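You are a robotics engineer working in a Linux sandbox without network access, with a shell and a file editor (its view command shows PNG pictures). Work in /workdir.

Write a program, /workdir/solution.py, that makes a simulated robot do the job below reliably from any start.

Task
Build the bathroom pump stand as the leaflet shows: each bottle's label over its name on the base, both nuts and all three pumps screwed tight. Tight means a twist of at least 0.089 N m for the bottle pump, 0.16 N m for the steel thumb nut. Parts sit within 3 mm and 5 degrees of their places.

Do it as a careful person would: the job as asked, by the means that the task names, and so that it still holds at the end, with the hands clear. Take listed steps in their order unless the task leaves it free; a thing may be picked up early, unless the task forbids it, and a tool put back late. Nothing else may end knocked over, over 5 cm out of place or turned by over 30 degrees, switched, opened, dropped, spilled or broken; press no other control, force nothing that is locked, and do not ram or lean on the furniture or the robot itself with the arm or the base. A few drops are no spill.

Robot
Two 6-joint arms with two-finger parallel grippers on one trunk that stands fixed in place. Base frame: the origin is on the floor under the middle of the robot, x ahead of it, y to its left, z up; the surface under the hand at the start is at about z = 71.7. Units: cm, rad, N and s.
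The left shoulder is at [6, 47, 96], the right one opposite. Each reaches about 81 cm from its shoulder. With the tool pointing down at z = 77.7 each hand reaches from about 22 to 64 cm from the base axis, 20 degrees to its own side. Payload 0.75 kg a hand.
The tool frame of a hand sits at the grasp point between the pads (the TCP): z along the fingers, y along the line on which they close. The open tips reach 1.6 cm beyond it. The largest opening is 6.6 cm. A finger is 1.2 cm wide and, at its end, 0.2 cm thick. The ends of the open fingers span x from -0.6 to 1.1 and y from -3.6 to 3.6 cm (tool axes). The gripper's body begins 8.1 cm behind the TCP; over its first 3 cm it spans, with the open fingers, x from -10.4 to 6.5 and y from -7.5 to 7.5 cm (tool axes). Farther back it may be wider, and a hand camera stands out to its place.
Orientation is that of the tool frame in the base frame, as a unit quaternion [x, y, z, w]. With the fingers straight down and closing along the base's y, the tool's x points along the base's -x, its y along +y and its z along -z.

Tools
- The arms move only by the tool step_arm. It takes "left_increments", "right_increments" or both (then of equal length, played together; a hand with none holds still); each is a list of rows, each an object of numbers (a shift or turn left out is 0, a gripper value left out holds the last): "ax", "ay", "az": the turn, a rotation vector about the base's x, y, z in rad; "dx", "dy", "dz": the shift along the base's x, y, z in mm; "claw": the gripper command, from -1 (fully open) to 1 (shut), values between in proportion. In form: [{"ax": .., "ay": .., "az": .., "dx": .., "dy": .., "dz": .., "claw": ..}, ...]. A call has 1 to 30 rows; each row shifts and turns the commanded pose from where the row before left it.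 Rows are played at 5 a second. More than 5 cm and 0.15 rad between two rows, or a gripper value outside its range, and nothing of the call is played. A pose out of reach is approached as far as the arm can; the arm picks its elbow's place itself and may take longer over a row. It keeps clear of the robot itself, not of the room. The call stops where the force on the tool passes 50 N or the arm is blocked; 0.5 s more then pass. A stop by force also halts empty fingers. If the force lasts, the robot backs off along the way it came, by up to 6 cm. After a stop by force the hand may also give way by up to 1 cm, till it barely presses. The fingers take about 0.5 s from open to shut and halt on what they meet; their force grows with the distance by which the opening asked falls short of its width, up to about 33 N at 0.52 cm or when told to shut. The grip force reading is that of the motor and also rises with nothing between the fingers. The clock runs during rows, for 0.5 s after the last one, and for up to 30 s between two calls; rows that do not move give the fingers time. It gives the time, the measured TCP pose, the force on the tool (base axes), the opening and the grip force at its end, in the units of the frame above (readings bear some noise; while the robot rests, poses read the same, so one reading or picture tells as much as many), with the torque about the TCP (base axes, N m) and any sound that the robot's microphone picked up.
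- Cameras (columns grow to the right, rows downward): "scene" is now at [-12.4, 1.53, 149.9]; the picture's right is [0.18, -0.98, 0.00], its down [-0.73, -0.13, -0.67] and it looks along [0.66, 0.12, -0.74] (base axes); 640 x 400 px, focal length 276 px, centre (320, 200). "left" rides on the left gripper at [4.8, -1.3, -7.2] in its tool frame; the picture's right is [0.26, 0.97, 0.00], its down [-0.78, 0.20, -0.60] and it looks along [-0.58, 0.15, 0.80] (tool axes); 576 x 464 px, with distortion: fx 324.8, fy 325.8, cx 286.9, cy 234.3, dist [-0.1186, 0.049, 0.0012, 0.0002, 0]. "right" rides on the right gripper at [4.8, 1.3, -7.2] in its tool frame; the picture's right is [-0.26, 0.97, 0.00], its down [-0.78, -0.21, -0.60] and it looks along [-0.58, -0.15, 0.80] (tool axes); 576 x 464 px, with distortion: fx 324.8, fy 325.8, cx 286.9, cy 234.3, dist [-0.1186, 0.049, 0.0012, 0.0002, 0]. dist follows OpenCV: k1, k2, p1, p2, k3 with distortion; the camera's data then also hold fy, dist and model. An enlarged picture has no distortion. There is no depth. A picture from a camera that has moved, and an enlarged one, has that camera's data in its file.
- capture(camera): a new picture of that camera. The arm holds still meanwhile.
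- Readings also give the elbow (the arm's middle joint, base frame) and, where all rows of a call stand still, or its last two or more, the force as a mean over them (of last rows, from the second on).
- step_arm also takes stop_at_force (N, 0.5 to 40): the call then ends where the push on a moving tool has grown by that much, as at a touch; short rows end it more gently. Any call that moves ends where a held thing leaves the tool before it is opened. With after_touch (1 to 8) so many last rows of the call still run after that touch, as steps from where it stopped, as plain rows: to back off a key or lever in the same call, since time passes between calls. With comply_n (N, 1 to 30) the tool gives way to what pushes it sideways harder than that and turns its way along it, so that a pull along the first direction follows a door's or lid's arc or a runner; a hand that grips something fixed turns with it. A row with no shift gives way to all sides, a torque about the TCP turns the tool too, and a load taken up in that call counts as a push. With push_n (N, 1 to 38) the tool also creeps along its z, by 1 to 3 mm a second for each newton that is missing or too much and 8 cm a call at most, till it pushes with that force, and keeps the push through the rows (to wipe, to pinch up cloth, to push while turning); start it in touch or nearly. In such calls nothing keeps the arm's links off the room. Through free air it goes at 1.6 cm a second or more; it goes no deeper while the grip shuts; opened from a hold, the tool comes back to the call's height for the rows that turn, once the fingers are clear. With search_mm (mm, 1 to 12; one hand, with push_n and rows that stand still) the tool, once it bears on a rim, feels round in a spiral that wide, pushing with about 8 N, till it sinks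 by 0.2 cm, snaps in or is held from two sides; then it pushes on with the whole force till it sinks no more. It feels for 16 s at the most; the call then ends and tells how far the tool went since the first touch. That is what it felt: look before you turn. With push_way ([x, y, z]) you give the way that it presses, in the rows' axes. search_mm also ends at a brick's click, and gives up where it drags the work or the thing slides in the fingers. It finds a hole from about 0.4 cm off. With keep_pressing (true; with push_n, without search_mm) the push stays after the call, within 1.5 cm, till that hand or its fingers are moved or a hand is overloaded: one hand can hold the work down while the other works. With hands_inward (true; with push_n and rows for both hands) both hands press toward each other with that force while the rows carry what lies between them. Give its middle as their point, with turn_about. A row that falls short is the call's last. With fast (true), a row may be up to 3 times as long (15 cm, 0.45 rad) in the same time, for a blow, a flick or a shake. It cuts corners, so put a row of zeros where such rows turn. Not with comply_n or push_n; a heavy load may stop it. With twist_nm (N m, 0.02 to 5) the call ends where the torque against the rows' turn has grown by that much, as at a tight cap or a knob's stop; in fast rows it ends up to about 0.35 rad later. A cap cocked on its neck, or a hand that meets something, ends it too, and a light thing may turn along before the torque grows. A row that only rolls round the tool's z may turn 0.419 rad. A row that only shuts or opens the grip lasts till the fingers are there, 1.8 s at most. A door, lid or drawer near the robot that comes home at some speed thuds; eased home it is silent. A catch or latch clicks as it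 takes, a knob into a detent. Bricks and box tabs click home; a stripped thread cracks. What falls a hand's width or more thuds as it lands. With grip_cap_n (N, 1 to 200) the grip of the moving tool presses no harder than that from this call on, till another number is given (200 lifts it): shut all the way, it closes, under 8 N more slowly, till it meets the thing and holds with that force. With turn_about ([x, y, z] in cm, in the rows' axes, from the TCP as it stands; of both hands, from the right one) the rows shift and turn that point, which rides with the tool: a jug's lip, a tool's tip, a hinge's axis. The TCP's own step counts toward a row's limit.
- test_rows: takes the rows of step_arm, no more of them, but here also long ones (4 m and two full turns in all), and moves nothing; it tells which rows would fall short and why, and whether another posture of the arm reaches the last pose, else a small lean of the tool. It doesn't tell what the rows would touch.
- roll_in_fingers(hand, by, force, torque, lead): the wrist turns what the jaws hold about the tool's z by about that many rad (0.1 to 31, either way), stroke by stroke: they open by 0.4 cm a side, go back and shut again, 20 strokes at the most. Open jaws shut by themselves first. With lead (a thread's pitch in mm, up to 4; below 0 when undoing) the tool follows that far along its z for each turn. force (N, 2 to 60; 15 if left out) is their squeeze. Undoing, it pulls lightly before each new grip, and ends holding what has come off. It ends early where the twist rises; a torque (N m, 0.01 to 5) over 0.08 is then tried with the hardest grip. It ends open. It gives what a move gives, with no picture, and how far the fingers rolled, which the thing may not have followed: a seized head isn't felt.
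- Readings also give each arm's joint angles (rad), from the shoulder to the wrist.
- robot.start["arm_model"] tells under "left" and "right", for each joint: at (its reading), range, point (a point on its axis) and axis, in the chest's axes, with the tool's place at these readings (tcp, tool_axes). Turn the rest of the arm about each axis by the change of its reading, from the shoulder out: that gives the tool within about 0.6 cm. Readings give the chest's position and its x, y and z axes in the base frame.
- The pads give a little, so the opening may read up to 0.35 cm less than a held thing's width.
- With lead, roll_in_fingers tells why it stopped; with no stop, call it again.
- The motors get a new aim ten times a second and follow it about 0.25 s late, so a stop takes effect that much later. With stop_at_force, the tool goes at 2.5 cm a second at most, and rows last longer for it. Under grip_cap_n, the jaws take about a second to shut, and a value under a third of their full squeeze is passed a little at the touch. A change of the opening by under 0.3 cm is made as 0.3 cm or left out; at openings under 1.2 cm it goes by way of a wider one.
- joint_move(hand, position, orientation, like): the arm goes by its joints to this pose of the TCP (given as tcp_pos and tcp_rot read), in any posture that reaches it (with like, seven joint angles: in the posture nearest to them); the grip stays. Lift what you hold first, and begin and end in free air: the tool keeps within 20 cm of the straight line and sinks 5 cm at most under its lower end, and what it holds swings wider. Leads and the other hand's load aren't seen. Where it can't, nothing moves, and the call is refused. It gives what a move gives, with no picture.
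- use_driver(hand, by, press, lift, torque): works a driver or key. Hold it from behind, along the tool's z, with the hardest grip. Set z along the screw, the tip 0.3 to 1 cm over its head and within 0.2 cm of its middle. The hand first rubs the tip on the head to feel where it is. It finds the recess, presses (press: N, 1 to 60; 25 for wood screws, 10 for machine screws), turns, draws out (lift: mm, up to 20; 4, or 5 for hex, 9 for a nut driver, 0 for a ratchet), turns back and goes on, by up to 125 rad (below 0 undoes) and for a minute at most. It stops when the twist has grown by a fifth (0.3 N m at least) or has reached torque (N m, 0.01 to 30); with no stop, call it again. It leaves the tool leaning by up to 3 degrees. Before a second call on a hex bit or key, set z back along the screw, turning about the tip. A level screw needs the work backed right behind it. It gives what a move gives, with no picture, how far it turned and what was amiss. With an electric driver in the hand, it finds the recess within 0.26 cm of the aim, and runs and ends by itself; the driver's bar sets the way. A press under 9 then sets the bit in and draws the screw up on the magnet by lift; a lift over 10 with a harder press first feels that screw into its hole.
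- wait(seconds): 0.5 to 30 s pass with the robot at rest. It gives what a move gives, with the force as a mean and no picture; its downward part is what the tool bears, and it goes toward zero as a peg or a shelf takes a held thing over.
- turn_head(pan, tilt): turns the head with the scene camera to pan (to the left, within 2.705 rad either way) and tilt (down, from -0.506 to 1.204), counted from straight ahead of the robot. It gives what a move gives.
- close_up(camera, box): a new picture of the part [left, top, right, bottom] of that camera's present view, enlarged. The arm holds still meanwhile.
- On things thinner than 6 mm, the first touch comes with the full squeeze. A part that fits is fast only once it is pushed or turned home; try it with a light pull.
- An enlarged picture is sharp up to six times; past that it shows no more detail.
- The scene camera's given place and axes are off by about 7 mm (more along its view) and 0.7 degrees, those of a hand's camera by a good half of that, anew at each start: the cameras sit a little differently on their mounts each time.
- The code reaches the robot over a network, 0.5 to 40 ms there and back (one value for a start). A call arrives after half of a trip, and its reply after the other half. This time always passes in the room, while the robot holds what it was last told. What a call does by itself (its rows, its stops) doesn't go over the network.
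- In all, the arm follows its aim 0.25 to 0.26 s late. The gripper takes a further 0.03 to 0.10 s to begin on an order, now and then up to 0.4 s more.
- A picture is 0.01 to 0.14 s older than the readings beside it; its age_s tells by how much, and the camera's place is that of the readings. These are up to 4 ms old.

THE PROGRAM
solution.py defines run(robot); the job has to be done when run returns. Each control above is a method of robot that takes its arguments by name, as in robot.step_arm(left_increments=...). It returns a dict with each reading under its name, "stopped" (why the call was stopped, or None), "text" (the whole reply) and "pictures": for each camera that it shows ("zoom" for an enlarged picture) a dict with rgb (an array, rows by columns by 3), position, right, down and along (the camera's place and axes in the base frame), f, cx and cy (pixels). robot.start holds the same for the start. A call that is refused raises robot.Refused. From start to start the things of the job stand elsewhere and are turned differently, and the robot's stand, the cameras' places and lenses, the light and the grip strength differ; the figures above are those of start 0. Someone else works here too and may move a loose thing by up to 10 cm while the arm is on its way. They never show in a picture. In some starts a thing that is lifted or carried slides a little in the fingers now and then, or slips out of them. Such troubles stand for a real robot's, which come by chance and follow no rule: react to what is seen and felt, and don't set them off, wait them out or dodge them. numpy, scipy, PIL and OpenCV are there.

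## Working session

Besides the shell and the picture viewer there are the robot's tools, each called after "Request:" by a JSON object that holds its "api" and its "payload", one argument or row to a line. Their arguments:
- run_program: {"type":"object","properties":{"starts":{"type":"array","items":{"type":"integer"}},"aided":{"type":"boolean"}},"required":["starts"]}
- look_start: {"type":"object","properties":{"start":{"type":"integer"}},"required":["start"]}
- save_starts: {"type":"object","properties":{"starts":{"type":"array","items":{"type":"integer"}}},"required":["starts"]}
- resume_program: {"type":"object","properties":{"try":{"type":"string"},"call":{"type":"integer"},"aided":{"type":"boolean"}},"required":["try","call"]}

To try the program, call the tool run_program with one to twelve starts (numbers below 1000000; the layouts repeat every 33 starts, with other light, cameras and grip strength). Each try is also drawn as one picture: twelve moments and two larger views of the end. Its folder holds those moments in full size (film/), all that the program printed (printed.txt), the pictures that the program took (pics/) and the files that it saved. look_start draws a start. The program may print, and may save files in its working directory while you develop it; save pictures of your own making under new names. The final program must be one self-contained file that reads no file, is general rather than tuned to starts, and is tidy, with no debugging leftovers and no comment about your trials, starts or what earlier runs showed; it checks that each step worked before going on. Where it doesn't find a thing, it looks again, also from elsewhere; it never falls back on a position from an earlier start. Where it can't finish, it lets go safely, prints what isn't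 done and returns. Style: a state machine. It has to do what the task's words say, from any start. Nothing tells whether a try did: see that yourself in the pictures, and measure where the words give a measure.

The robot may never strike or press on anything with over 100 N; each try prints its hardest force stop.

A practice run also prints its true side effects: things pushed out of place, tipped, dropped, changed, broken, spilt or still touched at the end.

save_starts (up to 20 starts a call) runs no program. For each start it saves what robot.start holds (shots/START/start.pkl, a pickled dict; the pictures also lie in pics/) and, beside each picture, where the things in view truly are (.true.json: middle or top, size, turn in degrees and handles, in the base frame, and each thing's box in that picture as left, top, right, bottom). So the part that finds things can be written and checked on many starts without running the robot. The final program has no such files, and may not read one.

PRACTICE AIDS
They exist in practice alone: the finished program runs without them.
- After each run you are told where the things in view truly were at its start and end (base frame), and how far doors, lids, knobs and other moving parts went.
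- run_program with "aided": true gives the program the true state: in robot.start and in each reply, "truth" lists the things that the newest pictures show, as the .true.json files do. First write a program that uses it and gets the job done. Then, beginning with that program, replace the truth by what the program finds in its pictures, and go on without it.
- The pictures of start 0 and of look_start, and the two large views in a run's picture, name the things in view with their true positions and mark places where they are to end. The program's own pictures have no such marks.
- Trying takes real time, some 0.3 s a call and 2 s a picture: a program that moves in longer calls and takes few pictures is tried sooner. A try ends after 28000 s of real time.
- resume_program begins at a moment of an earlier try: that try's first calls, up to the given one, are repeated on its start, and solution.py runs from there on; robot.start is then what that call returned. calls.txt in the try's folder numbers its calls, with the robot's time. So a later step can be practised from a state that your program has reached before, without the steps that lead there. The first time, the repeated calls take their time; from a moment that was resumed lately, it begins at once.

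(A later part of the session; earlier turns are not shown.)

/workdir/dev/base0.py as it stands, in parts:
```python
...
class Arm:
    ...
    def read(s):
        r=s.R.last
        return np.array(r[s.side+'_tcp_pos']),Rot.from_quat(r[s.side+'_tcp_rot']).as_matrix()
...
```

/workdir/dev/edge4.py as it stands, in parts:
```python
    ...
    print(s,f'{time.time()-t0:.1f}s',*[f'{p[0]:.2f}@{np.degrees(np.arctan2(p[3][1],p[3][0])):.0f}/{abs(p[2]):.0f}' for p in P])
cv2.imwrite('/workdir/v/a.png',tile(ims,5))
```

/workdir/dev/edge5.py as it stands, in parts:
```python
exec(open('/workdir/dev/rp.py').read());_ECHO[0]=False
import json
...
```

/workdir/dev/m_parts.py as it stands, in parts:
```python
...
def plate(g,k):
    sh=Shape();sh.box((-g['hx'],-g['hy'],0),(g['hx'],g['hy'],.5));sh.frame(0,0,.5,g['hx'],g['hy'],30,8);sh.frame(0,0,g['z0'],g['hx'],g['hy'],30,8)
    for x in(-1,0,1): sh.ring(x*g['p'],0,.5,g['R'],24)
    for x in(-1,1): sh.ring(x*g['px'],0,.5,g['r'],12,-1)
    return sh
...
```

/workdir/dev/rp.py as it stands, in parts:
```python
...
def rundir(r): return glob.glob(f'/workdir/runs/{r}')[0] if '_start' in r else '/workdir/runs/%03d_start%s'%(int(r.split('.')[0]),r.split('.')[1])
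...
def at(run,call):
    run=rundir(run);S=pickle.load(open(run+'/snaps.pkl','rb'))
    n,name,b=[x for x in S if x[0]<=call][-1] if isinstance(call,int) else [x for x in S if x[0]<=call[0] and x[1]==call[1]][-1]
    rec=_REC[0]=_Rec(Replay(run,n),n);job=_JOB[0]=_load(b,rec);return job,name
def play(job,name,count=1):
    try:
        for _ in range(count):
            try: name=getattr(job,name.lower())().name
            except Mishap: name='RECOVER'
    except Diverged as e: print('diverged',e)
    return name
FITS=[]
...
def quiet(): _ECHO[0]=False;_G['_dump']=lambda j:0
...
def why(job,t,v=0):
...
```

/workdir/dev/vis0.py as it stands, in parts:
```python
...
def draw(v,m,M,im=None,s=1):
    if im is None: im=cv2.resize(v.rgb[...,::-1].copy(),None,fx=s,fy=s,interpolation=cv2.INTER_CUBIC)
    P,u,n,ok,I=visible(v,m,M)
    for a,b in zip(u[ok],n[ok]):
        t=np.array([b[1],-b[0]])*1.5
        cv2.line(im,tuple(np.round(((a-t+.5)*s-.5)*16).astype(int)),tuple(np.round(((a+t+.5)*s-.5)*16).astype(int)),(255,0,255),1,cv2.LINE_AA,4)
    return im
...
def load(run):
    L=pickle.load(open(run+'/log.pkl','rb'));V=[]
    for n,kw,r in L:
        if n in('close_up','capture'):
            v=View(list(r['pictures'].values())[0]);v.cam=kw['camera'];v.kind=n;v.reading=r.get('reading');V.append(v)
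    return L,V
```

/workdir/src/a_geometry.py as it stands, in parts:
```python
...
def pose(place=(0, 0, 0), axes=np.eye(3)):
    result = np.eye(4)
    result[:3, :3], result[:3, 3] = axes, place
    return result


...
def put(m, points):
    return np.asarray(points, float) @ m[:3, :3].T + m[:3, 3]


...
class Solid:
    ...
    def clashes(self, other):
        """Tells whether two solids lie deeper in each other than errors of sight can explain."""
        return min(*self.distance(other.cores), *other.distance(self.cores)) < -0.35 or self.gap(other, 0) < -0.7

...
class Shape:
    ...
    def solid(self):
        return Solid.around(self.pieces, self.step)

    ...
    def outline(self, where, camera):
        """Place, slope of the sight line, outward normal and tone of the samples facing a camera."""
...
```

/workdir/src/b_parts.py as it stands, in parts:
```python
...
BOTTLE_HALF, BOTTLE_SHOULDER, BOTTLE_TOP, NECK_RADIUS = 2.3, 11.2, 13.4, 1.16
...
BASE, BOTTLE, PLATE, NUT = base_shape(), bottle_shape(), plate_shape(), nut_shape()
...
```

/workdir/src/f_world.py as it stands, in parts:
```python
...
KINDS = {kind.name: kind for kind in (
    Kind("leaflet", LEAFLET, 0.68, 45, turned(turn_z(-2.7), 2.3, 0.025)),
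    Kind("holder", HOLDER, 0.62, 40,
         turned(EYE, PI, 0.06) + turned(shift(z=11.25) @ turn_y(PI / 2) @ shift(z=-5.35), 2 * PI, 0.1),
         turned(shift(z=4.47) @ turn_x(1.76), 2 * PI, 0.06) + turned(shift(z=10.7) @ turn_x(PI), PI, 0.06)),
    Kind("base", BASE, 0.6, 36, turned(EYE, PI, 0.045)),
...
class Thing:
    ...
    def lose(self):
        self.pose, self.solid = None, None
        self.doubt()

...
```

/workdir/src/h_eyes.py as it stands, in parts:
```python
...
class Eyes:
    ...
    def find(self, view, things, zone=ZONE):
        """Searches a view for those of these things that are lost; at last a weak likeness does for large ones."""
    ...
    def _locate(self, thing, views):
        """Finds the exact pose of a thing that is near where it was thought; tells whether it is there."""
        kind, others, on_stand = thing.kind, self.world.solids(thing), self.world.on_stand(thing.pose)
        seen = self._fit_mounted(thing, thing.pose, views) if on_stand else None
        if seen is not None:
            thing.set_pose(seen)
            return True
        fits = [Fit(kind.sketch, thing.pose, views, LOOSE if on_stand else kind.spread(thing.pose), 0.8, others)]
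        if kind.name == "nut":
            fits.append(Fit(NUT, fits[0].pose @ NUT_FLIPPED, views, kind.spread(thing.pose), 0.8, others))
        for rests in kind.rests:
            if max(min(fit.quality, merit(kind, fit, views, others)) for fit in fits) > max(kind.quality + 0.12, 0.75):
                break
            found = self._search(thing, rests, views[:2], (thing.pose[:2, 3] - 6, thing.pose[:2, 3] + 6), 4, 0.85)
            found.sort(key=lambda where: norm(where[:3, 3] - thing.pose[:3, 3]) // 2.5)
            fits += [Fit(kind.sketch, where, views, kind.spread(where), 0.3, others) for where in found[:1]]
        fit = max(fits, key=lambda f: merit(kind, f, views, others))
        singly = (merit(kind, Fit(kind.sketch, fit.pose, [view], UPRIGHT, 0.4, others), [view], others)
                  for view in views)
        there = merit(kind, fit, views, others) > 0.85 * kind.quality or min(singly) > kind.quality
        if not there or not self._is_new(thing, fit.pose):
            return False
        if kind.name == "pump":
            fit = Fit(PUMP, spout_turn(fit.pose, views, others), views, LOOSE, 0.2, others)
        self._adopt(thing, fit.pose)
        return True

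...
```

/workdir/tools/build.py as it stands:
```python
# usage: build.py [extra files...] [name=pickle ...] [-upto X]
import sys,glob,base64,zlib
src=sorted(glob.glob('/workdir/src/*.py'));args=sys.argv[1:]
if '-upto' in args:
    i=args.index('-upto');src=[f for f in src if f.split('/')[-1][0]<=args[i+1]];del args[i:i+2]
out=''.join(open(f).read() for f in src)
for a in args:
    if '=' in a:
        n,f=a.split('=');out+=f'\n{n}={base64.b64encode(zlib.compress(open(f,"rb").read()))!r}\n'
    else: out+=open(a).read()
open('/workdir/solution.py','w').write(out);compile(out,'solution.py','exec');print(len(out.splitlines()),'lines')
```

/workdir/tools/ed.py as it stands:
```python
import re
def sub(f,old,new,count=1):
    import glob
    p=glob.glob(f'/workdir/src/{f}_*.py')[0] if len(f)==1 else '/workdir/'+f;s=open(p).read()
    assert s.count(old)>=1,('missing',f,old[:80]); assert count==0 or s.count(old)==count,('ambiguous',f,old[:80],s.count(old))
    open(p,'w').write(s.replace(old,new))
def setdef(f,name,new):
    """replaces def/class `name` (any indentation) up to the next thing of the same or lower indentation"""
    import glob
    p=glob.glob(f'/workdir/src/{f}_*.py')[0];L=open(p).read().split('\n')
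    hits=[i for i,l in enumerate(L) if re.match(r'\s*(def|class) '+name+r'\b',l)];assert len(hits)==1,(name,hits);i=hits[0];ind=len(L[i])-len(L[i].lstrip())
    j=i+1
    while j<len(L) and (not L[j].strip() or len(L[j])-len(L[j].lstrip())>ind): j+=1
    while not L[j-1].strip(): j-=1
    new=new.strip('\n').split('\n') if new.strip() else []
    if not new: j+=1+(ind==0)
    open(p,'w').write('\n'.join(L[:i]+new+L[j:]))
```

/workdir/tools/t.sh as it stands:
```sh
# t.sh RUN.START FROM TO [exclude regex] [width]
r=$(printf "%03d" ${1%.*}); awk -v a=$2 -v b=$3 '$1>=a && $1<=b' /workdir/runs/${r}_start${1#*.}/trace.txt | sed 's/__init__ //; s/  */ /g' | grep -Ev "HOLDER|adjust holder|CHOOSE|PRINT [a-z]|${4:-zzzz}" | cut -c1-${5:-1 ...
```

```bash
cd /workdir && cat > /tmp/a.py <<'E'
exec(open('/workdir/dev/rp.py').read())
def fresh(job):
    for t in job.world.things: t.kind.rests=KINDS[t.kind.name].rests
job,name=at('81.774',(56,'EXAMINE'));fresh(job)
t=job.thing
# scene search
t0=time.time();keep=t.pose;t.lose();job.eyes.find(job.eyes.overview,[t]);print('scene',None if t.pose is None else np.round(t.pose[:3,2:].T,2),time.time()-t0)
job.world.plate.lose();t.lose();job.eyes.find(job.eyes.overview,[t,job.world.plate]);print('scene2',None if t.pose is None else np.round(t.pose[:3,2:].T,2),job.world.plate.pose)
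job,name=at('81.774',(56,'EXAMINE'));fresh(job);t=job.thing
FITS.clear()
name=play(job,name,1)
print(name,t.pose)
if t.pose is not None:
    f,shape,guess,views,others=FITS[0]
    ims=[draw(v,BOTTLE,t.pose) for v in views]
    cv2.imwrite('/workdir/v/a.png',np.hstack(ims))
    print(why(job,t))
E
python3 /tmp/a.py 2>&1 | tail -30; sh tools/t.sh 81.741 50 200 "fit<\|find" 200 | head -60
```

```text
  56      0  find leaflet(63,33) holder(50,-13) base(26,19) body(35,64) conditioner(45,51) shampoo? plate(44,30) nut0(59,12) nut1(47,11) pump0(44,-27) pump1? pump2? 
scene None 1.265932321548462
  56      0  find leaflet(63,33) holder(50,-13) base(26,19) body(35,64) conditioner(45,51) shampoo? plate? nut0(59,12) nut1(47,11) pump0(44,-27) pump1? pump2? 
scene2 None None
  56      0 EXAMINE shampoo
  60    104  examine shampoo None  w0.00 frontFalse 
  60    104 !! EXAMINE shampoo Mishap("the bottle isn't where it was thought") @ examine
RECOVER None
 54 68 fit<fitted> q0.81 n323 d[-0.01 -0.01 0.00|-0.0 -0.0 0.0] 
 54 68 find leaflet? holder? base(26,19) body? conditioner? shampoo? plate? nut0? nut1? pump0? pump1? pump2? 
 54 68 find leaflet(63,33) holder(50,-13) base(26,19) body(35,64) conditioner(34,44) shampoo(55,-60) plate(43,29) nut0(47,11) nut1(59,12) pump0(44,-27) pump1(47,-11) pump2? cpu20
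 54 68 EXAMINE body
 58 96 fit<_locate> BOTTLE q0.93 n230 d[0.00 -0.62 0.01|-0.2 0.0 0.6] 
 58 96 fit<_read_label> LABELLED_BOTTLE q0.88 n266 d[-0.01 -0.00 -0.00|-0.1 0.0 -0.4] 
 58 96 fit<_read_label> LABELLED_BOTTLE q0.88 n266 d[-0.01 -0.00 -0.00|-0.1 0.0 4.2] 
 58 96 fit<_read_label> LABELLED_BOTTLE q0.88 n266 d[-0.00 -0.00 -0.00|-0.1 0.0 -4.9] 
 58 96 find leaflet(63,33) holder(50,-13) base(26,19) body(35,64) conditioner(34,44) shampoo(55,-60) plate(43,29) nut0(47,11) nut1(59,12) pump0(44,-27) pump1(47,-11) pump2? cpu3
 58 96 find leaflet(63,33) holder(50,-13) base(26,19) body(35,64) conditioner(34,44) shampoo(55,-60) plate(43,29) nut0(47,11) nut1(59,12) pump0(44,-27) pump1(47,-11) pump2? 
 58 96 examine body (35.38,63.78,71.24 y-174.2 t0.1) ERR[ 0.78 -0.41 0.04] y-173 t0 w0.52 frontTrue cpu6
 58 96 EXAMINE conditioner
 62 107 fit<_locate> BOTTLE q0.67 n169 d[0.21 -0.16 0.10|0.4 1.9 0.1] 
 62 107 fit<_locate> BOTTLE q0.67 n169 d[-0.00 -0.00 -0.00|0.0 0.0 0.0] 
 62 107 fit<_read_label> LABELLED_BOTTLE q0.65 n241 d[0.00 0.01 0.01|-0.1 0.1 -0.0] 
 62 107 fit<_read_label> LABELLED_BOTTLE q0.63 n241 d[0.00 0.00 0.01|4.0 2.1 -0.0] 
 62 107 fit<_read_label> LABELLED_BOTTLE q0.55 n242 d[0.00 0.01 0.01|-4.0 -2.0 0.0] 
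 62 107 find leaflet(63,33) holder(50,-13) base(26,19) body(35,64) conditioner(34,44) shampoo(55,-60) plate(43,29) nut0(47,11) nut1(59,12) pump0(44,-27) pump1(47,-11) pump2? cpu3
 62 107 find leaflet(63,33) holder(50,-13) base(26,19) body(35,64) conditioner(34,44) shampoo(55,-60) plate(43,29) nut0(47,11) nut1(59,12) pump0(44,-27) pump1(47,-11) pump2? cpu3
 62 107 examine conditioner (33.88,43.93,73.65 y27.2 t90.4) ERR[ 0.64 -0.31 0.11] y-62 t90 w0.05 frontTrue cpu8
 62 107 EXAMINE plate
 66 119 fit<_locate> PLATE q0.65 n383 d[0.01 -0.07 -0.20|-0.2 -0.1 -0.1] 
 66 119 fit<_locate> PLATE q0.66 n383 d[0.00 0.00 -0.00|-0.0 -0.0 -0.0] 
 66 119 fit<_locate> PLATE q0.62 n377 d[0.00 -0.00 -0.00|-0.0 -0.0 -0.0] 
 66 119 find leaflet(63,33) holder(50,-13) base(26,19) body(35,64) conditioner(34,44) shampoo(55,-60) plate(43,29) nut0(47,11) nut1(59,12) pump0(44,-27) pump1(47,-11) pump2? cpu3
 66 119 find leaflet(63,33) holder(50,-13) base(26,19) body(35,64) conditioner(34,44) shampoo(55,-60) plate(43,29) nut0(47,11) nut1(59,12) pump0(44,-27) pump1(47,-11) pump2? cpu4
 66 119 examine plate (43.00,29.09,72.80 y111.6 t0.3) ERR[ 0.5 -0.41 0.05] y-68 t0 w0.00 frontTrue cpu11
 66 119 EXAMINE nut0
 70 134 fit<_locate> NUT q0.96 n134 d[-0.09 0.07 -0.03|-0.0 -0.0 -0.0] 
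 70 134 fit<_locate> NUT q0.58 n160 d[-0.00 -0.00 0.47|-0.0 0.0 -0.0] 
 70 134 find leaflet(63,33) holder(50,-13) base(26,19) body(35,64) conditioner(34,44) shampoo(55,-60) plate(43,29) nut0(47,11) nut1(59,12) pump0(44,-27) pump1(47,-11) pump2? 
 70 134 find leaflet(63,33) holder(50,-13) base(26,19) body(35,64) conditioner(34,44) shampoo(55,-60) plate(43,29) nut0(47,11) nut1(59,12) pump0(44,-27) pump1(47,-11) pump2? 
 70 134 examine nut0 (47.22,10.97,71.30 y-0.0 t0.1) ERR[ 0.42 -0.33 0.1 ] y114 t0 w0.00 frontTrue cpu5
 70 134 EXAMINE nut1
 74 143 fit<_locate> NUT q0.98 n134 d[-0.22 0.05 -0.09|-0.0 -0.0 -0.0] 
 74 143 fit<_locate> NUT q0.58 n159 d[0.00 -0.00 0.47|-0.0 -0.0 0.0] 
 74 143 find leaflet(63,33) holder(50,-13) base(26,19) body(35,64) conditioner(34,44) shampoo(55,-60) plate(43,29) nut0(47,11) nut1(59,12) pump0(44,-27) pump1(47,-11) pump2? 
 74 143 find leaflet(63,33) holder(50,-13) base(26,19) body(35,64) conditioner(34,44) shampoo(55,-60) plate(43,29) nut0(47,11) nut1(59,12) pump0(44,-27) pump1(47,-11) pump2? 
 74 143 examine nut1 (59.06,12.04,71.23 y-0.0 t0.1) ERR[ 0.36 -0.46 0.03] y-106 t0 w0.00 frontTrue cpu5
 74 143 EXAMINE pump1
 79 158 fit<_locate> q0.41 n191 d[-0.19 0.27 0.08|-2.4 0.4 0.3] 
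 79 158 fit<_locate> q0.79 n191 d[0.00 0.01 -0.00|0.2 -0.0 0.1] 
 79 158 fit<_locate> PUMP q0.79 n292 d[-0.00 -0.01 0.00|-1.0 -2.7 -0.3] 
 79 158 find leaflet(63,33) holder(49,-12) base(26,19) body(35,64) conditioner(34,44) shampoo(55,-60) plate(43,29) nut0(47,11) nut1(59,12) pump0(44,-27) pump1(46,-11) pump2? 
 79 158 find leaflet(63,33) holder(49,-12) base(26,19) body(35,64) conditioner(34,44) shampoo(55,-60) plate(43,29) nut0(47,11) nut1(59,12) pump0(44,-27) pump1(46,-11) pump2? 
 79 158 examine pump1 (46.46,-11.11,73.56 y79.3 t89.3) ERR[ 0.26 -0.33 -0.05] y169 t90 w0.00 frontTrue cpu7
 79 158 EXAMINE holder
 83 168 find leaflet(63,33) holder(49,-12) base(26,19) body(35,64) conditioner(34,44) shampoo(55,-60) plate(43,29) nut0(47,11) nut1(59,12) pump0(44,-27) pump1(46,-11) pump2? 
 83 168 find leaflet(63,33) holder(49,-12) base(26,19) body(35,64) conditioner(34,44) shampoo(55,-60) plate(43,29) nut0(47,11) nut1(59,12) pump0(44,-27) pump1(46,-11) pump2(53,-27) 
 83 168 examine holder (49.31,-12.36,71.29 y102.0 t0.1) ERR[ 0.32 -0.27 0.04] y-78 t0 w0.00 frontTrue cpu4
 83 168 EXAMINE pump2
 87 176 fit<_locate> q0.91 n200 d[-0.04 0.21 -0.72|1.7 -1.7 -0.4] 
 87 176 fit<_locate> PUMP q0.82 n304 d[-0.01 -0.01 0.00|-0.4 -0.4 -0.0] 
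 87 176 find leaflet(63,33) holder(49,-12) base(26,19) body(35,64) conditioner(34,44) shampoo(55,-60) plate(43,29) nut0(47,11) nut1(59,12) pump0(44,-27) pump1(46,-11) pump2(53,-27) 
 87 176 find leaflet(63,33) holder(49,-12) base(26,19) body(35,64) conditioner(34,44) shampoo(55,-60) plate(43,29) nut0(47,11) nut1(59,12) pump0(44,-27) pump1(46,-11) pump2(53,-27) 
 87 176 examine pump2 (53.15,-26.57,72.72 y-135.0 t89.9) ERR[ 0.27 -0.27 0.12] y-45 t90 w0.00 frontTrue 
 87 176 EXAMINE pump0
 91 180 fit<_locate> q0.55 n192 d[0.16 0.13 -0.57|-1.3 2.4 0.9] 
 91 180 fit<_locate> q0.83 n193 d[0.00 0.00 0.00|0.0 -0.0 -0.0] 
 91 180 fit<_locate> PUMP q0.72 n309 d[0.01 0.01 0.01|1.1 0.5 0.0] 
```

View /workdir/v/a.png

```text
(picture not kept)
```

```bash
cd /workdir && cat > /tmp/a.py <<'E'
exec(open('/workdir/dev/rp.py').read())
def fresh(job):
    for t in job.world.things: t.kind.rests=KINDS[t.kind.name].rests
job,name=at('81.774',(56,'EXAMINE'));fresh(job);t=job.thing;W=job.world
FITS.clear()
name=play(job,name,1)
L=sorted(FITS,key=lambda x:-x[0].quality)[:6]
for f,shape,guess,views,others in L:
    s=BOTTLE.solid.at(f.pose)
    print(round(f.quality,2),f.count,np.round(put(f.pose,(0,0,6.7)),2),np.round(f.pose[:3,2],2),[x.name for x in W.things if x.solid and s.clashes(x.solid)],f.count/sum(len(BOTTLE.outline(f.pose,v.camera)[0]) for v in views))
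f,shape,guess,views,others=L[0]
ims=[draw(v,PLATE,W.plate.pose,draw(v,BOTTLE,f.pose),col=(0,255,255)) for v in views]
cv2.imwrite('/workdir/v/a.png',np.hstack(ims))
print(W.plate.pose)
E
python3 /tmp/a.py 2>&1 | tail -30; sh tools/t.sh 81.741 91 400 "fit<\|find" 200 | grep -v "fit<\| find " | head -50; grep -n "def candidates" -A42 src/d_search.py
```

```text
  56      0 EXAMINE shampoo
  60    104  examine shampoo None  w0.00 frontFalse 
  60    104 !! EXAMINE shampoo Mishap("the bottle isn't where it was thought") @ examine
0.54 153 [43.08 35.48 75.51] [ 1.    0.04 -0.  ] [] 1.0
0.53 55 [42.64 35.66 74.98] [ 0.95  0.16 -0.26] [] 1.0
0.52 153 [42.69 35.47 75.51] [ 1.    0.04 -0.  ] [] 1.0
0.51 154 [42.35 35.45 75.51] [ 1.    0.04 -0.  ] [] 1.0
0.46 152 [42.82 35.37 75.71] [1.   0.03 0.02] [] 0.9934640522875817
0.44 156 [41.15 35.33 75.64] [ 1.    0.04 -0.01] [] 1.0985915492957747
[[-0.32 -0.95 -0.01 44.18]
 [ 0.95 -0.32 -0.01 30.16]
 [ 0.   -0.01  1.   71.91]
 [ 0.    0.    0.    1.  ]]
 91 180 examine pump0 (44.66,-26.81,72.71 y28.5 t90.0) ERR[ 0.25 -0.27 0.17] y119 t90 w0.00 frontTrue 
 91 180 EXAMINE shampoo
 95 186 examine shampoo None w0.00 frontFalse 
 95 186 !! EXAMINE shampoo Mishap("the bottle isn't where it was thought") @ examine
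 95 186 RECOVER shampoo
 96 190 REVIEW shampoo
 104 190 EXAMINE shampoo
 108 203 examine shampoo None w0.00 frontFalse 
 108 203 !! EXAMINE shampoo Mishap("the bottle isn't where it was thought") @ examine
 108 203 RECOVER shampoo
 109 206 REVIEW shampoo
 117 206 EXPLORE shampoo
 119 218 EXAMINE pump2
 123 224 examine pump2 (53.18,-26.59,72.72 y-135.0 t89.9) ERR[ 0.3 -0.29 0.11] y-45 t90 w0.00 frontTrue 
 123 224 EXAMINE shampoo
 127 229 examine shampoo None w0.00 frontFalse 
 127 229 !! EXAMINE shampoo Mishap("the bottle isn't where it was thought") @ examine
 127 229 RECOVER shampoo
 128 234 REVIEW shampoo
 136 234 EXPLORE shampoo
 138 241 EXAMINE shampoo
 143 251 examine shampoo None w0.00 frontFalse 
 143 251 !! EXAMINE shampoo Mishap("the bottle isn't where it was thought") @ examine
 143 251 RECOVER shampoo
 144 256 REVIEW shampoo
 152 256 EXPLORE shampoo
 154 262 EXPLORE shampoo
 156 266 EXPLORE shampoo
 159 274 EXAMINE shampoo
 163 279 examine shampoo None w0.00 frontFalse 
 163 279 !! EXAMINE shampoo Mishap("the bottle isn't where it was thought") @ examine
 163 279 RECOVER shampoo
 164 283 REVIEW shampoo
 172 283 EXPLORE shampoo
 174 289 EXAMINE shampoo
 178 294 examine shampoo None w0.00 frontFalse 
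 178 294 !! EXAMINE shampoo Mishap("the bottle isn't where it was thought") @ examine
 178 294 RECOVER shampoo
 179 298 REVIEW shampoo
 187 298 EXPLORE shampoo
 189 303 EXAMINE shampoo
 193 309 examine shampoo None w0.00 frontFalse 
 193 309 !! EXAMINE shampoo Mishap("the bottle isn't where it was thought") @ examine
 193 309 RECOVER shampoo
 194 312 REVIEW shampoo
 202 312 EXAMINE shampoo
 206 319 examine shampoo (35.12,37.02,76.42 y7.3 t98.1) ERR[ 0.5 -0.44 -0.13] y38 t90 w-0.26 frontTrue 
 206 319 SHOVE -
 210 325 see_stand (25.83,18.68,71.32 y128.0 t0.0) ERR[ 0.43 -0.12 0.12] y128 t0 drift[-0.02 0.1 0. ] 0.01 
 212 328 steer 1 steps, miss d[0.03 -0.01 -0.14|-0.4 -0.3 0.2] 
96:def candidates(shape, rests, charts, count):
97-    """The poses in which the shape fits best on these charts of one zone, with their scores."""
98-    chart = charts[0]
99-    best = np.zeros((chart.rows, chart.columns), np.float32)
100-    which = np.zeros(best.shape, int)
101-    strip = 0.6 * (chart.view.eye[2] - chart.table) / chart.CELL
102-    bounds = np.linspace(0, chart.rows, int(chart.rows / strip) + 2).astype(int)
103-    for first, last in zip(bounds, bounds[1:]):
104-        for index, rest in enumerate(rests):
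105-            score = sum(c.score(shape, rest, first, last) for c in charts) / len(charts)
106-            which[first:last][score > best[first:last]] = index
107-            best[first:last] = np.maximum(best[first:last], score)
108-    for c in charts:
109-        c.answers.clear()
110-    result = []
111-    for _ in range(count):
112-        row, column = np.unravel_index(best.argmax(), best.shape)
113-        if best[row, column] < 0.4:
114-            break
115-        result.append((best[row, column], pose(chart.place(row, column)) @ rests[which[row, column]]))
116-        best[max(row - 3, 0):row + 4, max(column - 3, 0):column + 4] = 0
117-    return result
118-
119-
120-def turned(rest, span, step):
121-    """A resting pose turned about the vertical through a span of angles."""
122-    return [turn_z(yaw) @ rest for yaw in np.linspace(0, span, int(span / step + 0.5), endpoint=False)]
```

View /workdir/v/a.png

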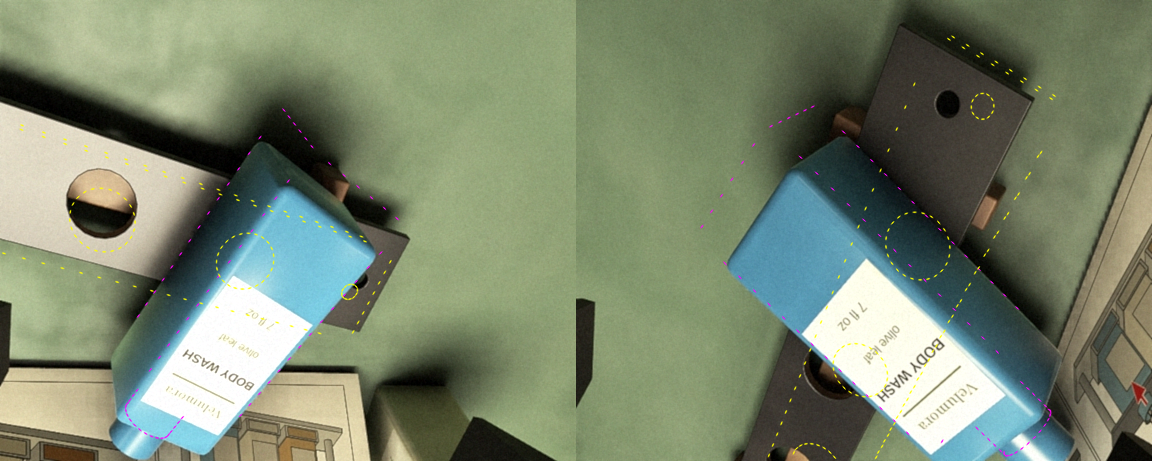

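```bash
cd /workdir && python3 - <<'E'
exec(open('/workdir/tools/ed.py').read())
sub('h','''        for rests in kind.rests:
            if max(min(fit.quality''','''        middle = put(thing.pose, (0, 0, BOTTLE_SHOULDER / 2 if kind.name == "bottle" else 0))[:2]
        for rests in kind.rests:
            if max(min(fit.quality''')
sub('h','views[:2], (thing.pose[:2, 3] - 6, thing.pose[:2, 3] + 6), 4, 0.85)','views[:2], (middle - 6, middle + 6), 4, 0.85)')
E
cat > /tmp/a.py <<'E'
exec(open('/workdir/dev/rp.py').read())
def fresh(job):
    for t in job.world.things: t.kind.rests=KINDS[t.kind.name].rests
job,name=at('81.774',(56,'EXAMINE'));fresh(job);t=job.thing;W=job.world
FITS.clear()
name=play(job,name,1)
print(name,t.pose)
if t.pose is not None:
    f,shape,guess,views,others=FITS[0]
    cv2.imwrite('/workdir/v/a.png',np.hstack([draw(v,BOTTLE,t.pose) for v in views]))
    print(why(job,t))
for r,n in (('81.774',52),('81.741',54)):
    job,name=at(r,(n,'REVIEW'));fresh(job);W=job.world
    name=play(job,name,1)
    for t in W.bottles+[W.plate]: print(r,t.name,None if t.pose is None else (np.round(put(t.pose,(0,0,6.7*(t is not W.plate))),2),np.round(t.pose[:3,2],2)))
E
python3 /tmp/a.py 2>&1 | cut -c1-220 | tail -30
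```

```text
  56      0 EXAMINE shampoo
  60    104  find leaflet(63,33) holder(50,-13) base(26,19) body(35,64) conditioner(45,51) shampoo(37,35) plate(44,30) nut0(59,12) nut1(47,11) pump0(44,-27) pump1? pump2? 
  60    104  find leaflet(63,33) holder(50,-13) base(26,19) body(35,64) conditioner(45,51) shampoo(37,35) plate(44,30) nut0(59,12) nut1(47,11) pump0(44,-27) pump1? pump2? 
  60    104  examine shampoo (37.36,35.23,75.63 y2.2 t90.0) ERR[ 0.26 -0.52  0.03] y-87 t90 w-0.16 frontTrue cpu6
CHOOSE [[ 0.04 -0.    1.   37.36]
 [-1.    0.01  0.04 35.23]
 [-0.01 -1.   -0.   75.63]
 [ 0.    0.    0.    1.  ]]
({'p:leaflet': 17, 'ok': 6, 'p:shampoo bottle': 2}, (0.05, 'p', 'shampoo bottle'))
  46      0 REVIEW -
  52      0  find leaflet? holder? base(26,19) body? conditioner? shampoo? plate? nut0? nut1? pump0? pump1? pump2? 
  52      0  find leaflet(63,33) holder(50,-13) base(26,19) body(36,64) conditioner(45,51) shampoo(38,36) plate(44,30) nut0(59,12) nut1(47,11) pump0(44,-27) pump1? pump2? cpu14
81.774 body wash bottle (array([35.51, 64.24, 77.94]), array([-0., -0.,  1.]))
81.774 conditioner bottle (array([44.79, 50.78, 77.98]), array([-0., -0.,  1.]))
81.774 shampoo bottle (array([44.62, 35.75, 75.56]), array([1.  , 0.04, 0.01]))
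81.774 plate (array([44.17, 30.16, 71.91]), array([-0.01, -0.01,  1.  ]))
  46      0 REVIEW -
  54      0  find leaflet? holder? base(26,19) body? conditioner? shampoo? plate? nut0? nut1? pump0? pump1? pump2? 
  54      0  find leaflet(63,33) holder(50,-13) base(26,19) body(35,64) conditioner(34,44) shampoo(35,37) plate(43,29) nut0(47,11) nut1(59,12) pump0(44,-27) pump1(47,-11) pump2? cpu15
81.741 body wash bottle (array([35.37, 64.38, 77.94]), array([-0., -0.,  1.]))
81.741 conditioner bottle (array([39.63, 47.14, 73.68]), array([0.89, 0.46, 0.02]))
81.741 shampoo bottle (array([41.84, 38.15, 75.6 ]), array([0.98, 0.2 , 0.01]))
81.741 plate (array([42.99, 29.16, 72.96]), array([-0., -0.,  1.]))
```

View /workdir/v/a.png

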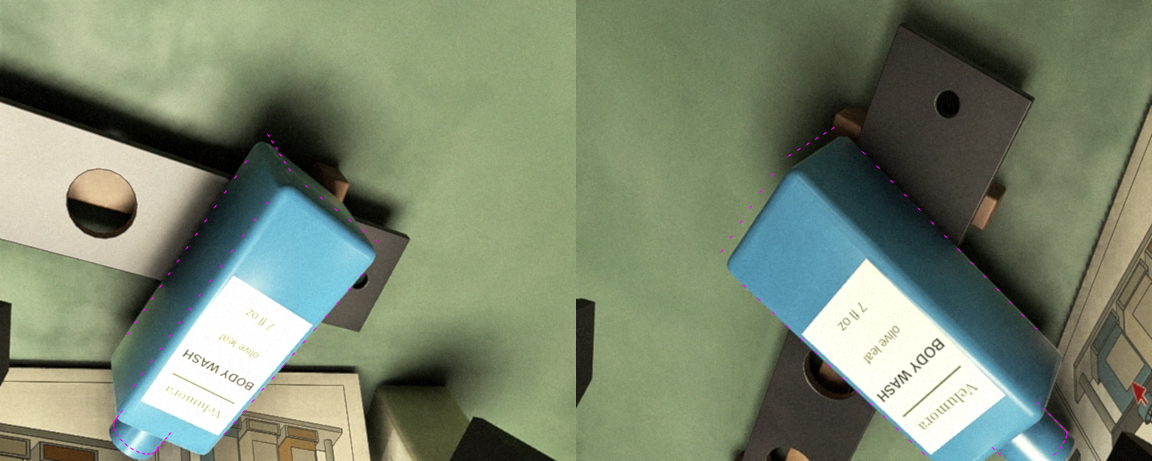

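```bash
cd /workdir && for d in runs/07[0258]_* runs/08[01]_*; do l=$(grep -E " examine (body|shampoo|conditioner) \(.* t(7|8|9|10)[0-9]\.[0-9]\)" $d/trace.txt | awk '$1<110' | head -1 | cut -c1-110); [ -n "$l" ] && echo "$d $l"; done | tee /tmp/lying.txt
cat > /tmp/b.py <<'E'
exec(open('/workdir/dev/rp.py').read());quiet()
r=sys.argv[1].split('/')[1]
S=pickle.load(open(rundir(r)+'/snaps.pkl','rb'));n=[x[0] for x in S if x[1]=='REVIEW'][0]
job,name=at(r,(n,'REVIEW'));W=job.world
for t in W.things: t.kind.rests=KINDS[t.kind.name].rests
if not hasattr(W,'brinks'): W.brinks=np.full(len(W.grid),9.);job.eyes.maps=0
play(job,name,1)
print(r,[None if t.pose is None else (*np.round(t.pose[:2,3],1).tolist(),round(float(put(t.pose,(0,0,6))[2]-W.table),1),round(float(t.pose[2,2]),2)) for t in W.bottles])
E
awk '{print $1}' /tmp/lying.txt | tail -12 | timeout 400 xargs -P2 -n1 python3 /tmp/b.py 2>&1 | cut -c1-200
```

```text
runs/070_start477   56     96  examine conditioner (32.42,43.76,73.56 y63.5 t90.7) ERR[ 0.81 -0.44 -0.02] y-26 t90 w0.05 frontTr
runs/075_start510   60    109  examine conditioner (33.50,43.14,73.58 y41.0 t90.3) ERR[ 0.66 -0.37  0.04] y-49 t90 w0.07 frontTr
runs/075_start543   62    117  examine shampoo (37.70,31.84,76.04 y26.7 t97.6) ERR[ 0.53 -0.48 -0.04] y-64 t99 w-0.20 frontTrue 
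runs/081_start741   62    107  examine conditioner (33.88,43.93,73.65 y27.2 t90.4) ERR[ 0.64 -0.31  0.11] y-62 t90 w0.05 frontTr
075_start510 [(35.5, 64.2, 5.9, 1.0), (33.1, 42.9, 2.7, 0.01), (37.9, 32.4, 3.8, -0.27)]
070_start477 [(35.5, 64.1, 5.9, 1.0), (32.5, 44.3, 2.0, -0.03), (50.6, 24.4, 2.5, 0.05)]
075_start543 [(35.3, 64.3, 5.9, 1.0), (43.6, 49.5, 6.0, 1.0), (37.6, 32.1, 3.4, -0.31)]
081_start741 [(35.4, 64.4, 5.9, 1.0), (33.7, 44.1, 2.4, 0.02), (35.3, 36.8, 4.3, 0.01)]
```

```bash
cd /workdir && grep -E " find .*cpu| examine (shampoo|body|conditioner)|!!" runs/070_start477/trace.txt | cut -c1-190 | awk '$1>45' | (head -1; grep -v " find " | head -12); grep -E " examine shampoo" runs/070_start477/trace.txt | head -5 | cut -c1-150; python3 tools/build.py && grep -c -i -E "trace|pickle|truth|SNAP" solution.py; awk 'length>120' solution.py | wc -l; cp solution.py bak/solution_final6.py; diff bak/solution_final5.py solution.py
```

```text
  52     70  find leaflet(63,32) holder(50,-13) base(26,19) body(36,64) conditioner(33,44) shampoo(51,24) plate(42,29) nut0(59,12) nut1(47,11) pump0(45,-28) pump1(47,-12) pump2? cpu21
  64    122  examine shampoo (50.42,24.36,73.44 y108.2 t90.5) ERR[ 0.52 -0.48 -0.12] y19 t90 w-0.20 frontTrue cpu8
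3180 lines
0
0
1181c1181
<          [rest for height, lean in ((2.3, 0), (3.8, 0.3), (3.8, -0.2))
---
>          [rest for height, lean in ((2.3, 0), (3.8, 0.3), (3.8, -0.2), (4.4, 0))
2258a2259
>         middle = put(thing.pose, (0, 0, BOTTLE_SHOULDER / 2 if kind.name == "bottle" else 0))[:2]
2262c2263
<             found = self._search(thing, rests, views[:2], (thing.pose[:2, 3] - 6, thing.pose[:2, 3] + 6), 4, 0.85)
---
>             found = self._search(thing, rests, views[:2], (middle - 6, middle + 6), 4, 0.85)
```

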